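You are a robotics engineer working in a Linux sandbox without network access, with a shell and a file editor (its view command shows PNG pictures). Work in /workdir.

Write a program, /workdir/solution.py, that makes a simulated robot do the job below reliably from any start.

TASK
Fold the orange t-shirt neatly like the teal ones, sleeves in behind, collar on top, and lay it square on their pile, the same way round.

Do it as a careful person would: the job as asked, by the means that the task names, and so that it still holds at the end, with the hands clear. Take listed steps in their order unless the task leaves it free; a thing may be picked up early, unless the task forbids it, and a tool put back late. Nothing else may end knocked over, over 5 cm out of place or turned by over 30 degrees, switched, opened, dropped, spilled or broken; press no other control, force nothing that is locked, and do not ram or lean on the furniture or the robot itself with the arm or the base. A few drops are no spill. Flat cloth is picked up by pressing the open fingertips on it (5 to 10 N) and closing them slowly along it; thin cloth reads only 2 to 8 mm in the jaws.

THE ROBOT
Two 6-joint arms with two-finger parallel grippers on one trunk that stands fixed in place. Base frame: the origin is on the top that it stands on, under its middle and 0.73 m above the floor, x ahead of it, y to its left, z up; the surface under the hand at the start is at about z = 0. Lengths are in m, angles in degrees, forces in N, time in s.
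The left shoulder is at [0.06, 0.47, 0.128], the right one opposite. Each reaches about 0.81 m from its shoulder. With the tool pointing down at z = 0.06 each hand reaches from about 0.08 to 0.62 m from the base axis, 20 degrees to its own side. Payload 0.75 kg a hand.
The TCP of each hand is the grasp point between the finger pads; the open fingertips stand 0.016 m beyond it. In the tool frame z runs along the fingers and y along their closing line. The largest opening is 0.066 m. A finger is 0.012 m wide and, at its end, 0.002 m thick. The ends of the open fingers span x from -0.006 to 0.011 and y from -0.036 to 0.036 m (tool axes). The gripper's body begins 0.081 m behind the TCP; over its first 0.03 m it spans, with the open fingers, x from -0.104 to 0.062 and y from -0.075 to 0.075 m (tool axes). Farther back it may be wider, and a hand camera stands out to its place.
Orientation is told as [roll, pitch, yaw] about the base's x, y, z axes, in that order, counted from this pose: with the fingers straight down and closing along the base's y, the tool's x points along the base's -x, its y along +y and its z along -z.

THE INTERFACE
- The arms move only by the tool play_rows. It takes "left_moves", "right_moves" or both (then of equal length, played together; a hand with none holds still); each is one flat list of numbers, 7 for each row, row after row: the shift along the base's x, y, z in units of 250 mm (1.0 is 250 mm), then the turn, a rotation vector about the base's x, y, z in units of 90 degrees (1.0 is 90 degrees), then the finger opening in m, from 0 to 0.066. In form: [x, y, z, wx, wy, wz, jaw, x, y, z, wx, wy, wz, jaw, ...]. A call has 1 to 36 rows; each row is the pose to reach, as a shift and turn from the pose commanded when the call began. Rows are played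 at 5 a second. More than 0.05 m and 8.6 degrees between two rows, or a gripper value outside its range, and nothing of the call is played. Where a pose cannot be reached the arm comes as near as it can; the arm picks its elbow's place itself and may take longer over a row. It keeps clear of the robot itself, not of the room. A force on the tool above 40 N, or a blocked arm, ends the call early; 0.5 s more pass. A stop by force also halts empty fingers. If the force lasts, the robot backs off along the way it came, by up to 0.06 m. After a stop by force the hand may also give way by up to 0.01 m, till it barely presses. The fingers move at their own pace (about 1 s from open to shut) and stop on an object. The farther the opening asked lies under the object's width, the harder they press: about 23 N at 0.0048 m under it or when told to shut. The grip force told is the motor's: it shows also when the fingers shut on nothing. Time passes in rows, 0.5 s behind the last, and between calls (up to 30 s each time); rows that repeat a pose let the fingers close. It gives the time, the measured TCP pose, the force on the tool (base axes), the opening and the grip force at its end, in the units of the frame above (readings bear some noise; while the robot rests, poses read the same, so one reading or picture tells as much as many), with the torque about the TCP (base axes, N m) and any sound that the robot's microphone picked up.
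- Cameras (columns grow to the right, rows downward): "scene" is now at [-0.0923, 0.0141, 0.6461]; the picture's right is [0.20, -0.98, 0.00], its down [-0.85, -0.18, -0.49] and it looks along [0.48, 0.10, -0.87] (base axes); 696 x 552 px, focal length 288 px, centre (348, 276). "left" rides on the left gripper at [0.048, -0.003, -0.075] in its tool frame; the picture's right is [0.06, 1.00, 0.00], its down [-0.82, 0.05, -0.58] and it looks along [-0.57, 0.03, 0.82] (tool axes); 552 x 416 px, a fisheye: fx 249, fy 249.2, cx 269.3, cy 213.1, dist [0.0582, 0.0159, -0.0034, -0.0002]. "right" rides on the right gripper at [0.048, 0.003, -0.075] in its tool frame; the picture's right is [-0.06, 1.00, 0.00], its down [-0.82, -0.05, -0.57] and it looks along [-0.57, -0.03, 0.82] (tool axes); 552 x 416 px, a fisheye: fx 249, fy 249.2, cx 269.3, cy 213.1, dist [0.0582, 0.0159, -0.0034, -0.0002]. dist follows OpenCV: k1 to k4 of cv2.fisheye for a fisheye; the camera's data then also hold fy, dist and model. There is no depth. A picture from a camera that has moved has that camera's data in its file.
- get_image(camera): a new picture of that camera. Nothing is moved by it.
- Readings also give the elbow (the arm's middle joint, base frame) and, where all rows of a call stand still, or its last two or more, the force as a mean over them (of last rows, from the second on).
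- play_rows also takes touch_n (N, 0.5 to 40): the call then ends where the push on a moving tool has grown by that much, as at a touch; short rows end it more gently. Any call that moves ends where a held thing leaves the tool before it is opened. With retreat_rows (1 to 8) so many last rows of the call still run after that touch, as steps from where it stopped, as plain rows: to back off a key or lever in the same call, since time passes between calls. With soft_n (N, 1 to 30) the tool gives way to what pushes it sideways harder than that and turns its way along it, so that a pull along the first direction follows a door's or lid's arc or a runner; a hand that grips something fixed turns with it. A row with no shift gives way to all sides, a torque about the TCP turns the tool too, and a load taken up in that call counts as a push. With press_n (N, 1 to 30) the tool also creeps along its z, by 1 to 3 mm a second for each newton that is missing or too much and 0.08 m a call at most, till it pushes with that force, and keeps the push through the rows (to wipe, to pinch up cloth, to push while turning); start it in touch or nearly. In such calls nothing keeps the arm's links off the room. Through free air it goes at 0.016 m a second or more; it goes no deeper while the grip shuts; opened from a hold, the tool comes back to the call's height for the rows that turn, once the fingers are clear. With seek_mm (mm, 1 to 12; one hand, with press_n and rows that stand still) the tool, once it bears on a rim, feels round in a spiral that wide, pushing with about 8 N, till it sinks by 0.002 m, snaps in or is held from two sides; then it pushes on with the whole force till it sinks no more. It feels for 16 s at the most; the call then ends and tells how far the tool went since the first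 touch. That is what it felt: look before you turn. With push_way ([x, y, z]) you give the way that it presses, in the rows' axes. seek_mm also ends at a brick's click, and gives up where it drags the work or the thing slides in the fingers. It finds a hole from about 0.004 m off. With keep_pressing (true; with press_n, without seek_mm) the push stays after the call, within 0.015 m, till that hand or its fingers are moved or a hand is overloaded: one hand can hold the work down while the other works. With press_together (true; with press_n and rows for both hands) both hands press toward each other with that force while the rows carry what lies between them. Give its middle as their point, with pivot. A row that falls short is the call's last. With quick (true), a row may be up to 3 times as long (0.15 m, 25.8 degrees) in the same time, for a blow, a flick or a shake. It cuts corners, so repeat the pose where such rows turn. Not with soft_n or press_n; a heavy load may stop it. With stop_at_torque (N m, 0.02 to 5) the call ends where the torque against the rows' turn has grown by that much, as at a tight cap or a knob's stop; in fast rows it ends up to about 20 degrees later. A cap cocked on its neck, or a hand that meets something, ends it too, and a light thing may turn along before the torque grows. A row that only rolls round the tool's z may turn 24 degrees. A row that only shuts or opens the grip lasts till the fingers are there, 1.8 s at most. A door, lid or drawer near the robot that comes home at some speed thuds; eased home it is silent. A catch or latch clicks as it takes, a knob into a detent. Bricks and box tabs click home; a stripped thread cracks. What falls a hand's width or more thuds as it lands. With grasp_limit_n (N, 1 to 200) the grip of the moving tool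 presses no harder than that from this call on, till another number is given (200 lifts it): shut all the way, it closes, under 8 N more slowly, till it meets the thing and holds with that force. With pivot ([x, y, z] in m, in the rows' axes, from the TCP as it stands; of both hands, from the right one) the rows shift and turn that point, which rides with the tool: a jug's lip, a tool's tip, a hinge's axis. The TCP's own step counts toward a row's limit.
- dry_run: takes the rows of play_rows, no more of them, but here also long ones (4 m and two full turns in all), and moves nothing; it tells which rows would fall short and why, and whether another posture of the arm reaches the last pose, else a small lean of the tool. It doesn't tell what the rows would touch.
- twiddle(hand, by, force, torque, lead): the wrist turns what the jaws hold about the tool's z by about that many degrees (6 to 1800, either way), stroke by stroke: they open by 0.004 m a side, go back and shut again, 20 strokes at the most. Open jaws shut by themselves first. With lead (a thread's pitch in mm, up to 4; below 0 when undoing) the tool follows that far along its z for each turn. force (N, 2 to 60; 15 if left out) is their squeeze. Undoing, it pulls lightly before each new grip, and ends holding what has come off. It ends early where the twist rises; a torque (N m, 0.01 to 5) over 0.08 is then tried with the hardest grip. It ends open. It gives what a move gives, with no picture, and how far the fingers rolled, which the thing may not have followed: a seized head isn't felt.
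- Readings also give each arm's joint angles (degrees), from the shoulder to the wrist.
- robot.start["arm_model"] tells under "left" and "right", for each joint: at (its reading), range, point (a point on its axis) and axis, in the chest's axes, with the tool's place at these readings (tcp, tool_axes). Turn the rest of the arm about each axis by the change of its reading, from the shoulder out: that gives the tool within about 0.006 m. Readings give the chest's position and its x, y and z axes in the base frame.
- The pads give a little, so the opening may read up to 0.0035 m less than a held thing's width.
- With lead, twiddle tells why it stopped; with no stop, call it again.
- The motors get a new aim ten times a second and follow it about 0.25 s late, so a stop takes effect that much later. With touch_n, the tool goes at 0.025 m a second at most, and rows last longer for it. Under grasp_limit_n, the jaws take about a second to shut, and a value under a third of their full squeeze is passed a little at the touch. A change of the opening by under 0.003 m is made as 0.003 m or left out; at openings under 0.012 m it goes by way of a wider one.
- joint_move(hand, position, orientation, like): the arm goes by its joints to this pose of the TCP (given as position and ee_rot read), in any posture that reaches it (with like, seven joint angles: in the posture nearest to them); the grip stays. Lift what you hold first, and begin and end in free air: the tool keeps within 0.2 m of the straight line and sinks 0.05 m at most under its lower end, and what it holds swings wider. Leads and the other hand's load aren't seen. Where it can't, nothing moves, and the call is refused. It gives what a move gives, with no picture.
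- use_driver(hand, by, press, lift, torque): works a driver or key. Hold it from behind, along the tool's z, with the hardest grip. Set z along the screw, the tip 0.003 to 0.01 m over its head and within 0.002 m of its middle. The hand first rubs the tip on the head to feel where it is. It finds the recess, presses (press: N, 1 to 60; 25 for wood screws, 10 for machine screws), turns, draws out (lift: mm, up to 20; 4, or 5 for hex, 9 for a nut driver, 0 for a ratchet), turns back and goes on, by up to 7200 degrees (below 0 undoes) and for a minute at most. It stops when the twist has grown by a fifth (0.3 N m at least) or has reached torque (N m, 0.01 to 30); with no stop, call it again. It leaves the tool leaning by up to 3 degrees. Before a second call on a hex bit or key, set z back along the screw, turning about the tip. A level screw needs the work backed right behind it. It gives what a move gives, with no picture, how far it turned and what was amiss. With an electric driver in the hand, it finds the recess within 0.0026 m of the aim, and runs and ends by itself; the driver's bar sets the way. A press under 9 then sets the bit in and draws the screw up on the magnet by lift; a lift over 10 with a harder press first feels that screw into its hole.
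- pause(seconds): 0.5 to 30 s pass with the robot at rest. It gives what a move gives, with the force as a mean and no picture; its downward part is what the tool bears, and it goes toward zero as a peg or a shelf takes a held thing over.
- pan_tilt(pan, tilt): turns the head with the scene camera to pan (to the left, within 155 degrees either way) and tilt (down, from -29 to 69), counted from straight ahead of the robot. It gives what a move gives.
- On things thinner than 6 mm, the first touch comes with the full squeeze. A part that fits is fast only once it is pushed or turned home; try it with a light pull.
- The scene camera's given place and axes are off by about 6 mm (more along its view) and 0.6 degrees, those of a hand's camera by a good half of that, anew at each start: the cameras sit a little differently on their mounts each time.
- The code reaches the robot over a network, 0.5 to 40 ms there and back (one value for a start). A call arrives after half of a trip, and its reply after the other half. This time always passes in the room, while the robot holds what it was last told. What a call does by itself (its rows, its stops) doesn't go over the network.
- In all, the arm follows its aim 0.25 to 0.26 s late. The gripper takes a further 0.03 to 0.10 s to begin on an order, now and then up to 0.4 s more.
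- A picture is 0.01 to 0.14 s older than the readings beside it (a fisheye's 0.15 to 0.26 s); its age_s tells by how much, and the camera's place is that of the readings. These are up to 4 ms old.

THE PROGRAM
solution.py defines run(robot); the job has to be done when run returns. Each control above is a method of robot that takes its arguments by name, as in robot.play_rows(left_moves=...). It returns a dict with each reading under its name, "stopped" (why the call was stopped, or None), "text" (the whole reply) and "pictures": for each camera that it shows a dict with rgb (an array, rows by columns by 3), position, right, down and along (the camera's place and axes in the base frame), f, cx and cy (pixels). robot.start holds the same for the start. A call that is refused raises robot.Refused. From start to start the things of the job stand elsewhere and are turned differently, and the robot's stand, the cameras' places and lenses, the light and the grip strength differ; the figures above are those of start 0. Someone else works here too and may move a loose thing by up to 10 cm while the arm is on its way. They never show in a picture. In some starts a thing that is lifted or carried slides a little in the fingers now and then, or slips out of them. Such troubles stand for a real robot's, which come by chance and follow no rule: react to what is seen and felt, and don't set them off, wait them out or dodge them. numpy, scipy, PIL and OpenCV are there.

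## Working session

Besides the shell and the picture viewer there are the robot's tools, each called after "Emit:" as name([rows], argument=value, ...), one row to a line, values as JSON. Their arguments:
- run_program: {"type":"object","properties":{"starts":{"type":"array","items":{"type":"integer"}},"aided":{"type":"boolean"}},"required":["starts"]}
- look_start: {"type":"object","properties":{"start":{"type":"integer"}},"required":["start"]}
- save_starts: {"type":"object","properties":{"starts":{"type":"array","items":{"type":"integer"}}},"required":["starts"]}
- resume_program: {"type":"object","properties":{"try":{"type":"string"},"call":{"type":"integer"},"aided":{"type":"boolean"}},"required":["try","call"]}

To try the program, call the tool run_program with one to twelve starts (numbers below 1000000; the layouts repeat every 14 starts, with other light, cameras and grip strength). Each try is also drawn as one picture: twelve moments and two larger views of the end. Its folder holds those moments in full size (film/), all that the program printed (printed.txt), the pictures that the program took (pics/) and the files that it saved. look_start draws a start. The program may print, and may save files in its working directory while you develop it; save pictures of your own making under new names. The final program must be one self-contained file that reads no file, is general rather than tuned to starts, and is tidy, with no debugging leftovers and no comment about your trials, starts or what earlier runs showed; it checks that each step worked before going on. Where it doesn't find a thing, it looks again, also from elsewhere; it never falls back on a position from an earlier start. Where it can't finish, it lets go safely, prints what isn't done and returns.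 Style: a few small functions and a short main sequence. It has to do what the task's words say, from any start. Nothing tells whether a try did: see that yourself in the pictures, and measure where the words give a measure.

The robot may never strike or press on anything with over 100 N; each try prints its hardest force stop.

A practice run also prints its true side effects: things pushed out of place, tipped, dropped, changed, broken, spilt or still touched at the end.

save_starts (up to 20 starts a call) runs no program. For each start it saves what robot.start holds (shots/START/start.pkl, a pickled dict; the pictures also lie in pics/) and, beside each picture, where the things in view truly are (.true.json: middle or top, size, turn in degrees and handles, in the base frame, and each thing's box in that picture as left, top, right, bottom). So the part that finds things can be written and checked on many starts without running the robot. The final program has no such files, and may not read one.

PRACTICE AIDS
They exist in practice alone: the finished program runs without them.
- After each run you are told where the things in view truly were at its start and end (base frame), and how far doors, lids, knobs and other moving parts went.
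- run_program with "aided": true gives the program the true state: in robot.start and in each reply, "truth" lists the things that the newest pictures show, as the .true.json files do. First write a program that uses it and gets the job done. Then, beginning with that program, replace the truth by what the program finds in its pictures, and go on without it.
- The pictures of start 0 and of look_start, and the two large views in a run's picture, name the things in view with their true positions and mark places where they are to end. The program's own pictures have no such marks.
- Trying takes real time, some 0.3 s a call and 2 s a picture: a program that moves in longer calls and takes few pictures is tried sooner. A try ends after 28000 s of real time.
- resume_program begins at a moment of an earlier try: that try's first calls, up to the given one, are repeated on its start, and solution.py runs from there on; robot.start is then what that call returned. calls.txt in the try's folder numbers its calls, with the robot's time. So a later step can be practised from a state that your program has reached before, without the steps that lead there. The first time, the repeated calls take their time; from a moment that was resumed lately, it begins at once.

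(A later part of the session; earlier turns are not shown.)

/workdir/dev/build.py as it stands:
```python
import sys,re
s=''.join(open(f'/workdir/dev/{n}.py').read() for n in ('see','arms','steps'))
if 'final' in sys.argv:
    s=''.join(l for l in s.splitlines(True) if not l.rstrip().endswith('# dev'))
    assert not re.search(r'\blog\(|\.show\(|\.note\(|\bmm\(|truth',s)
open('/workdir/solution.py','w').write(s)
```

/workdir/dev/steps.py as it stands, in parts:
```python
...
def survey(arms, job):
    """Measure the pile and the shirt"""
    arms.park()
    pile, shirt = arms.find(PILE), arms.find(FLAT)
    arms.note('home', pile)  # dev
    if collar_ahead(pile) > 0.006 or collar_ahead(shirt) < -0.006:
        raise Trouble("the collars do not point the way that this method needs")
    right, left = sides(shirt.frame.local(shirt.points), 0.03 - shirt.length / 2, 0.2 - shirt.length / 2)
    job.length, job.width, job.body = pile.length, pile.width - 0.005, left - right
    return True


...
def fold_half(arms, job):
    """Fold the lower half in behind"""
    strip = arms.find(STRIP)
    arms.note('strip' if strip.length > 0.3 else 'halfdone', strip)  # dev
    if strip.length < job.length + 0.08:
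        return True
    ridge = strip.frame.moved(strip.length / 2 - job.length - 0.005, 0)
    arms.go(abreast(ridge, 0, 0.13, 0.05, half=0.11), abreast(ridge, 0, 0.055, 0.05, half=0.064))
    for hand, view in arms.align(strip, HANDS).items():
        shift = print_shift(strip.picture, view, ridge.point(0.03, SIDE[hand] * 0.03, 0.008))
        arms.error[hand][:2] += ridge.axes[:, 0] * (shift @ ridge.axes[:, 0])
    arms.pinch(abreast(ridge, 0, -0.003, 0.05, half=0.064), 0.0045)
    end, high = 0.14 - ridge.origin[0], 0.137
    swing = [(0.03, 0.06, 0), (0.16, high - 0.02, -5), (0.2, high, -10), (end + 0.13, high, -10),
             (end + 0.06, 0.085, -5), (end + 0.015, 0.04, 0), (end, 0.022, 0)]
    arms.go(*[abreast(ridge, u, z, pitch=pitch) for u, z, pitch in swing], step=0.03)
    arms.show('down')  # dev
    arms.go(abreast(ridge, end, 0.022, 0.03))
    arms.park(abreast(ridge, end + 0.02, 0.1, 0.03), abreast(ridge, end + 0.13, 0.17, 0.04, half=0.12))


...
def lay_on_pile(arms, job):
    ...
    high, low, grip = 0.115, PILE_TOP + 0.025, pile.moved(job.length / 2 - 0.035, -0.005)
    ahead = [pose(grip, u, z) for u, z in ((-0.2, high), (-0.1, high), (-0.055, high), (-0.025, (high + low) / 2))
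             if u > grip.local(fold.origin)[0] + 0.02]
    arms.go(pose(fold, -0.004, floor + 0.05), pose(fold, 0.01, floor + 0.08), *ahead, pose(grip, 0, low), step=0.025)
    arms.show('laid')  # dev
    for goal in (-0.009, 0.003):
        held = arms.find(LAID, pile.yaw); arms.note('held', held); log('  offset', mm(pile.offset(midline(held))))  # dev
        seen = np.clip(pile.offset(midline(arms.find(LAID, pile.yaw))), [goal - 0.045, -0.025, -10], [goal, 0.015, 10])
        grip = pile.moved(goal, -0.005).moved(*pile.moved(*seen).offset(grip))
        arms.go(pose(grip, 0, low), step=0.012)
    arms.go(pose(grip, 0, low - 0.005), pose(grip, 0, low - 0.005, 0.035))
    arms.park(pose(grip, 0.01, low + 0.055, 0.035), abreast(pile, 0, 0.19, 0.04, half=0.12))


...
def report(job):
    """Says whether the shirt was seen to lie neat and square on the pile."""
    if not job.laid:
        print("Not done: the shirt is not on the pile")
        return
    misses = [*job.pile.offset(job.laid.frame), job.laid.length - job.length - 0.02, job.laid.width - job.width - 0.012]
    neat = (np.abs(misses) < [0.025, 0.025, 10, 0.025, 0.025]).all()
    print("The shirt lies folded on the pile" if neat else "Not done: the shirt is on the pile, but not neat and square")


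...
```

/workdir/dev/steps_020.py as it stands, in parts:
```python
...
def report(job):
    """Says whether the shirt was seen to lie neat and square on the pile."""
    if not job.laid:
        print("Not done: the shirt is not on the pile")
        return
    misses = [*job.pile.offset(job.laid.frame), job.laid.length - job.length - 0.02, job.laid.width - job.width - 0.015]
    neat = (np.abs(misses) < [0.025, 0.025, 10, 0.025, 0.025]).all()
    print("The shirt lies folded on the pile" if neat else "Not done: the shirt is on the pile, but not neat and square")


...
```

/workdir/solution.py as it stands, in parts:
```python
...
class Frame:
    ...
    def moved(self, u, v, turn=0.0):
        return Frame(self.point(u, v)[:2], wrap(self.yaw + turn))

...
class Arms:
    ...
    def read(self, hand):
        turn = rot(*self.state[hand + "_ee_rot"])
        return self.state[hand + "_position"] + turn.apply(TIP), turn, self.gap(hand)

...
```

View /tmp/a.png

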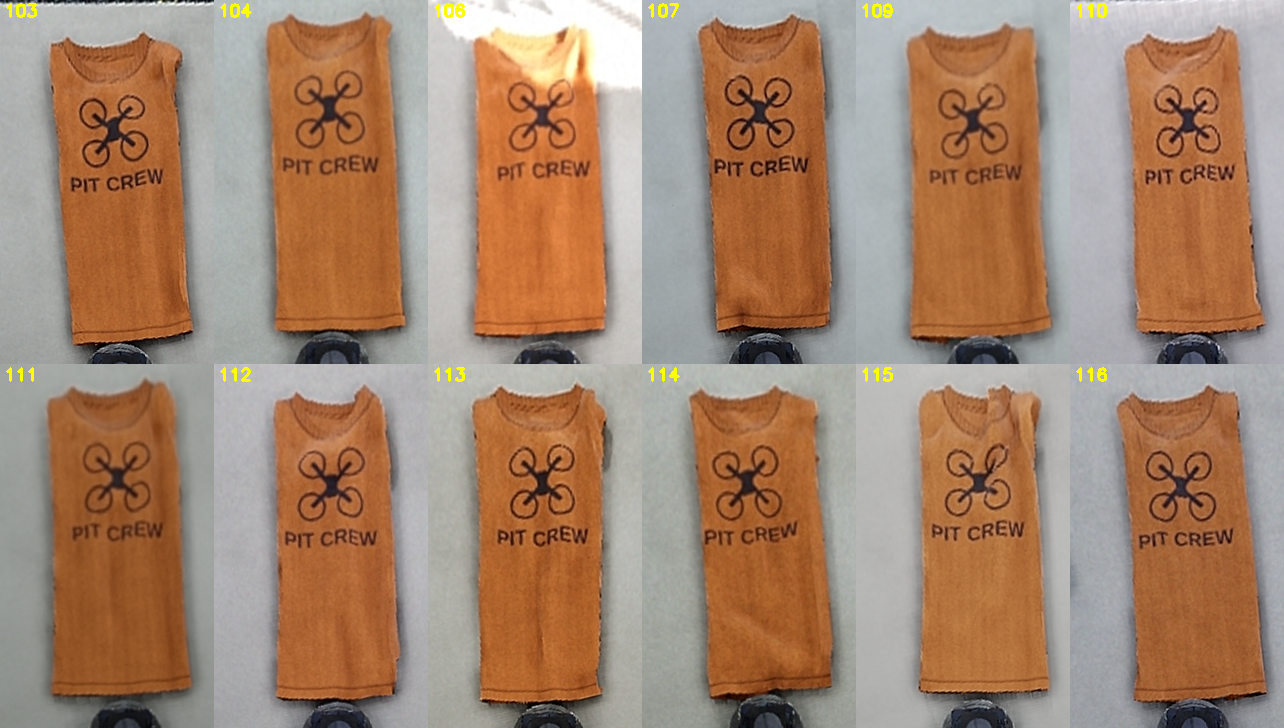

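```bash
cd /workdir && grep -B8 -A3 FAILED runs/023_start112/log.txt | grep -v truth | cut -c1-150; ls runs/023_start112; python3 - <<'EOF'
def sub(path, old, new):
    s=open(path).read(); assert s.count(old)==1,(path,old,s.count(old)); open(path,'w').write(s.replace(old,new))
P='dev/steps.py'
sub(P,'pile.width - 0.005','pile.width - 0.009')
sub(P,'job.length - 0.005, 0)','job.length - 0.004, 0)')
sub(P,'grip = pile.moved(goal, -0.005)','grip = pile.moved(goal, -0.003)')
sub(P,"job.width - 0.012]","job.width - 0.015]")
EOF
python3 dev/build.py final; wc solution.py; python3 -m pyflakes solution.py 2>&1 | head; awk 'length>120' solution.py | wc -l; sed -n '/^# -* steps/,$p' solution.py
```

```text
see mid orange 130.9 [324, 159] 17.2 [218, 177] fill 0.907 collar -3
   pic mid 29
  home [68, 244, -36191] clearance 0
  push left u [-16, -16] yaws [19, 15, 12, 8, 4, 0, -6, -11, -18] from [322, 162] goal [308, 415]
  align hand [ 11.5 -14.8   3.7] [ 0.1  1.2 -2.2] [ 9.9 22.4] 130
  astray 0 354 ALIGN FAILED
low t=136.2 l tip=[340, 33, 6] aim=[341, 31, 0] rot=[-0.8, -17.1, 108.3] F=[2.5, -2.6, 2.7] gap=0.0655 gf=0.0
pushed t=140.5 l tip=[257, 332, 12] aim=[259, 331, 8] rot=[0.4, -17.3, 72.2] F=[3.9, -5.7, -1.5] gap=0.0655 gf=0.0
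see end orange 143.7 [313, 400] -19.7 [217, 165] fill 0.935 collar -4
calls.txt
film
film.png
log.txt
pics
printed.txt
solution.py
  642  3961 30316 solution.py
python3.13: No module named pyflakes
6
# ---------------------------------------------------------------- steps
# Each step looks first and returns True if its work is done; otherwise it works on it.

WORK = Frame([0.38, 0.0], 30)
WAITING = (-0.3, 0, 0)
GRIP = 0.058


def survey(arms, job):
    """Measure the pile and the shirt"""
    arms.park()
    pile, shirt = arms.find(PILE), arms.find(FLAT)
    if collar_ahead(pile) > 0.006 or collar_ahead(shirt) < -0.006:
        raise Trouble("the collars do not point the way that this method needs")
    right, left = sides(shirt.frame.local(shirt.points), 0.03 - shirt.length / 2, 0.2 - shirt.length / 2)
    job.length, job.width, job.body = pile.length, pile.width - 0.009, left - right
    return True


def fold_line(shirt, job, side):
    """The frame along one side's fold from the hem on; it tapers so that the lower half stays hidden."""
    top = 0.2 - shirt.length / 2 if side > 0 else shirt.length / 2 - 0.08
    other, own = sides(shirt.frame.local(shirt.points), 0.03 - shirt.length / 2, top)[::side]
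    flap = (job.body - job.width) / 2
    by_other, by_own = other + side * (job.width + (flap if side > 0 else 0)), own - side * flap
    v = (by_other + by_own) / 2 if abs(by_other - by_own) < 0.025 else by_other
    taper = 0.009
    return shirt.frame.moved(-shirt.length / 2, v - side * taper, side * np.degrees(taper / (shirt.length - 0.065)))


def fold_side(arms, job, side):
    """Fold a side and its sleeve in behind"""
    shirt = arms.find(FLAT)
    line = fold_line(shirt, job, side)
    if (side * line.local(shirt.points)[:, 1]).max() < 0.035:
        return True
    far, near = HANDS[::side]

    def pose(out, z, jaw=0, roll=0, taut=0.004):
        heading = rot(0, 0, line.yaw)
        return {far: (line.point(shirt.length - 0.065 + taut, side * out, z), heading * rot(-side * roll, 0, 0) * rot(0, -35, 0), jaw),
                near: (line.point(0.05 - taut, side * out, z), heading * rot(0, 15, 0), jaw)}

    hover = pose(0, 0.062, 0.048, taut=0)
    aside = {far: lifted(hover, 0.048)[far], near: (line.point(0.07, -side * 0.21, 0.11), *hover[near][1:])}
    arms.go(aside, hover)
    views = arms.align(shirt, HANDS)
    if far in views:
        wanted = side * (HALF_NECK - job.width / 2)
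        arms.error[far][:2] += line.axes[:, 1] * np.clip(wanted - collar_tip(views[far], line, wanted), -0.022, 0.022)
    arms.pinch(pose(0, -0.007, 0.048, taut=0), 0.0026)
    drag = max(0.025, 0.11 - line.point(shirt.length / 2, 0)[1]) if side > 0 else 0.025
    arms.go(pose(-0.02, 0.035), pose(-0.085, 0.135, roll=7), pose(-0.135, 0.178, roll=10), pose(-0.09, 0.125, roll=10),
            pose(-0.045, 0.06, roll=7), pose(-0.005, 0.025), pose(drag, 0.015), step=0.028)
    arms.go(pose(drag, 0.015, 0.03))
    arms.park(pose(drag - 0.015, 0.08, 0.03), lifted(aside, 0.03))


def abreast(frame, u, z, jaw=0, pitch=0, half=0.065):
    """Both hands side by side across the frame, leaning apart and closing along its length."""
    return {h: (frame.point(u, s * half, z), rot(0, pitch, frame.yaw) * rot(-s * 27, 0, 0) * rot(0, 0, -s * 90), jaw)
            for h, s in SIDE.items()}


def fold_half(arms, job):
    """Fold the lower half in behind"""
    strip = arms.find(STRIP)
    if strip.length < job.length + 0.08:
        return True
    ridge = strip.frame.moved(strip.length / 2 - job.length - 0.004, 0)
    arms.go(abreast(ridge, 0, 0.13, 0.05, half=0.11), abreast(ridge, 0, 0.055, 0.05, half=0.064))
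    for hand, view in arms.align(strip, HANDS).items():
        shift = print_shift(strip.picture, view, ridge.point(0.03, SIDE[hand] * 0.03, 0.008))
        arms.error[hand][:2] += ridge.axes[:, 0] * (shift @ ridge.axes[:, 0])
    arms.pinch(abreast(ridge, 0, -0.003, 0.05, half=0.064), 0.0045)
    end, high = 0.14 - ridge.origin[0], 0.137
    swing = [(0.03, 0.06, 0), (0.16, high - 0.02, -5), (0.2, high, -10), (end + 0.13, high, -10),
             (end + 0.06, 0.085, -5), (end + 0.015, 0.04, 0), (end, 0.022, 0)]
    arms.go(*[abreast(ridge, u, z, pitch=pitch) for u, z, pitch in swing], step=0.03)
    arms.go(abreast(ridge, end, 0.022, 0.03))
    arms.park(abreast(ridge, end + 0.02, 0.1, 0.03), abreast(ridge, end + 0.13, 0.17, 0.04, half=0.12))


def find_packet(arms, job):
    """The folded shirt on the table, heading from its collar to its fold."""
    packet = arms.find(PACKET, job.heading)
    frame, length, width = packet[3:]
    if width > length + 0.01:
        frame, length, width = box(packet.points, frame.yaw + 90)
    packet = packet._replace(frame=frame, length=length, width=width)
    if collar_ahead(packet) > 0.004 * np.cos(np.radians(frame.yaw - job.heading)):
        packet = packet._replace(frame=frame.moved(0, 0, 180))
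    job.heading = packet.frame.yaw
    return packet


def turn_packet(arms, job):
    """Turn the folded shirt the way round that the pile lies"""
    packet, goal = find_packet(arms, job), job.pile.moved(*WAITING)
    u, v, _ = goal.offset(packet.frame)
    turn = wrap(goal.yaw - packet.frame.yaw)
    if abs(turn) < 10 and -0.05 < u < 0.015 and abs(v) < 0.03:
        return True
    about = abs(turn) > 110
    turn = 1.03 * (turn % 360 if about else turn)
    first = -45 if about else np.clip(packet.frame.yaw, -45, 45)
    via = np.array([0.26, -0.17]) if about else (packet.frame.origin + goal.origin) / 2

    def pose(t, z):
        place = (1 - t) ** 2 * packet.frame.origin + 2 * t * (1 - t) * via + t ** 2 * goal.origin
        return {"right": (np.r_[place, z], rot(0, 0, first + t * turn), 0.066)}

    arms.go(pose(0, 0.14), pose(0, 0.07))
    arms.align(packet, ["right"])
    z = arms.press(pose(0, 0.0))["right"][0][2]
    arms.go(*[pose(t, z) for t in np.linspace(0, 1, 9 if about else 4)[1:]], step=0.02, spin=7.6)
    job.heading = goal.yaw
    arms.park(pose(1, 0.08), pose(0.75, 0.15))


def push_pile(arms, job, hand, sight, frames):
    """Pushes the pile sideways through the frames with both fingertips against its side."""
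    _, span, bend = frames[0].offset(frames[-1])
    way, steer = np.sign(span), np.clip(0.006 * np.radians(bend) / span, -0.02, 0.02)
    lean, heights = (8, (0.005, 0.005)) if sight.thing == PILE else (20, (0.012, 0.012)) if hand == "right" else (16, (0.016, 0.008))

    def pose(i, back, z):
        frame, v = frames[i], -way * (0.09 + back)
        u = next((u for u in np.arange(steer, 0.1, 0.002)
                  if np.hypot(*(frame.point(u, v) - SHOULDER[hand])[:2]) > 0.198), 0.1)
        turn = reachable(hand, frame.point(u, v), rot(way * lean, 0, frame.yaw) * rot(0, 0, way * 90))
        return {hand: (frame.point(u, v, z + 0.033 * abs(turn.apply([0, 1, 0])[2])), turn, 0.066)}

    arms.go(pose(0, 0.04, 0.16), pose(0, 0.04, 0.09))
    arms.align(sight, [hand])
    job.home = job.home or frames[0]
    arms.go(pose(0, 0.04, 0.02), pose(0, 0.04, 0.0), step=0.024)
    arms.go(pose(0, 0.03, heights[0]), *[pose(i, 0, z) for i, z in enumerate(np.linspace(*heights, len(frames)))], step=0.021)
    arms.park(pose(-1, 0.025, 0.02), pose(-1, 0.04, 0.14))


def fetch_pile(arms, job):
    """Slide the pile to where both hands reach it"""
    pile = arms.find(PILE, 15)
    if abs(pile.frame.offset(WORK)[1]) < 0.04:
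        job.pile = pile.frame
        return True
    push_pile(arms, job, "left", pile, route(pile.frame, WORK, 13))


def pinch_fold(arms, packet, floor):
    """Takes the folded shirt by its fold with both hands; gives the frame of that grip."""
    uv = packet.frame.local(packet.points)
    edge = np.mean([uv[np.abs(uv[:, 1] - v) < 0.008, 0].max(initial=0.08) for v in (GRIP, -GRIP)]) - 0.002
    fold = packet.frame.moved(edge, sides(uv, edge - 0.055, edge - 0.02).mean())
    arms.go(abreast(fold, 0, 0.15, 0.066, half=0.11), abreast(fold, 0, floor + 0.075, 0.066))
    arms.align(packet, HANDS)
    arms.pinch(abreast(fold, 0, floor + 0.002, 0.066, half=GRIP), 0.0045)
    return fold


def lay_on_pile(arms, job):
    """Draw the folded shirt onto the pile"""
    pile = job.pile
    laid = arms.find(LAID, pile.yaw)
    if pile.offset(laid.frame)[0] > -0.045:
        job.laid = laid
        return True
    packet = arms.find(PACKET, pile.yaw)
    floor = PILE_TOP if pile.local(packet.points)[:, 0].max() > -0.08 else 0.0
    fold = pinch_fold(arms, laid if floor else packet, floor)

    def pose(frame, u, z, jaw=0):
        return abreast(frame, u, z, jaw, pitch=0 if frame is fold else 5, half=GRIP)

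    high, low, grip = 0.115, PILE_TOP + 0.025, pile.moved(job.length / 2 - 0.035, -0.005)
    ahead = [pose(grip, u, z) for u, z in ((-0.2, high), (-0.1, high), (-0.055, high), (-0.025, (high + low) / 2))
             if u > grip.local(fold.origin)[0] + 0.02]
    arms.go(pose(fold, -0.004, floor + 0.05), pose(fold, 0.01, floor + 0.08), *ahead, pose(grip, 0, low), step=0.025)
    for goal in (-0.009, 0.003):
        seen = np.clip(pile.offset(midline(arms.find(LAID, pile.yaw))), [goal - 0.045, -0.025, -10], [goal, 0.015, 10])
        grip = pile.moved(goal, -0.003).moved(*pile.moved(*seen).offset(grip))
        arms.go(pose(grip, 0, low), step=0.012)
    arms.go(pose(grip, 0, low - 0.005), pose(grip, 0, low - 0.005, 0.035))
    arms.park(pose(grip, 0.01, low + 0.055, 0.035), abreast(pile, 0, 0.19, 0.04, half=0.12))


def return_pile(arms, job):
    """Slide the pile back to its place"""
    sight = arms.find(LAID if job.laid else PILE, 15)
    pile = sight.frame
    if job.laid:
        pile = pile.moved(*np.clip(job.laid.frame.offset(job.pile), [-0.02, -0.02, -8], [0.02, 0.02, 8]))
    collar_to_base = np.linalg.norm((job.home.point(-0.125, HALF_NECK) - SHOULDER["left"])[:2])
    home = job.home.moved(np.clip(0.125 - collar_to_base, 0, 0.016), 0)
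    if abs(pile.offset(home)[1]) < 0.02 or np.hypot(*pile.offset(job.home)[:2]) < 0.033:
        if (np.abs(pile.offset(job.home)) > [0.045, 0.045, 25]).any():
            print("Not done: the pile is not quite back in its place")
        return True
    if pile.origin[1] < 0.09:
        frames = route(pile, home, 17)
        push_pile(arms, job, "right", sight, frames[:1 + int(np.argmin([abs(f.origin[1] - 0.17) for f in frames]))])
    else:
        push_pile(arms, job, "left", sight, route(pile, home, 9))


def achieve(arms, job, step, *args):
    """Repeats a step till it finds its work done; says so where it gives up."""
    why = "it did not come out right"
    for _ in range(5):
        try:
            if step(arms, job, *args):
                return True
        except (Trouble, arms.robot.Refused) as trouble:
            why = trouble
            arms.let_go()
    print(f"Not done: {step.__doc__} ({why})")
    return False


def report(job):
    """Says whether the shirt was seen to lie neat and square on the pile."""
    if not job.laid:
        print("Not done: the shirt is not on the pile")
        return
    misses = [*job.pile.offset(job.laid.frame), job.laid.length - job.length - 0.02, job.laid.width - job.width - 0.015]
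    neat = (np.abs(misses) < [0.025, 0.025, 10, 0.025, 0.025]).all()
    print("The shirt lies folded on the pile" if neat else "Not done: the shirt is on the pile, but not neat and square")


def run(robot):
    arms = Arms(robot)
    job = SimpleNamespace(pile=WORK, heading=180, home=None, laid=None)
    steps = [(survey,), (fold_side, 1), (fold_side, -1), (fold_half,), (turn_packet,),
             (fetch_pile,), (turn_packet,), (lay_on_pile,)]
    for step in steps:
        if not achieve(arms, job, *step):
            break
    if job.home:
        achieve(arms, job, return_pile)
    report(job)
```

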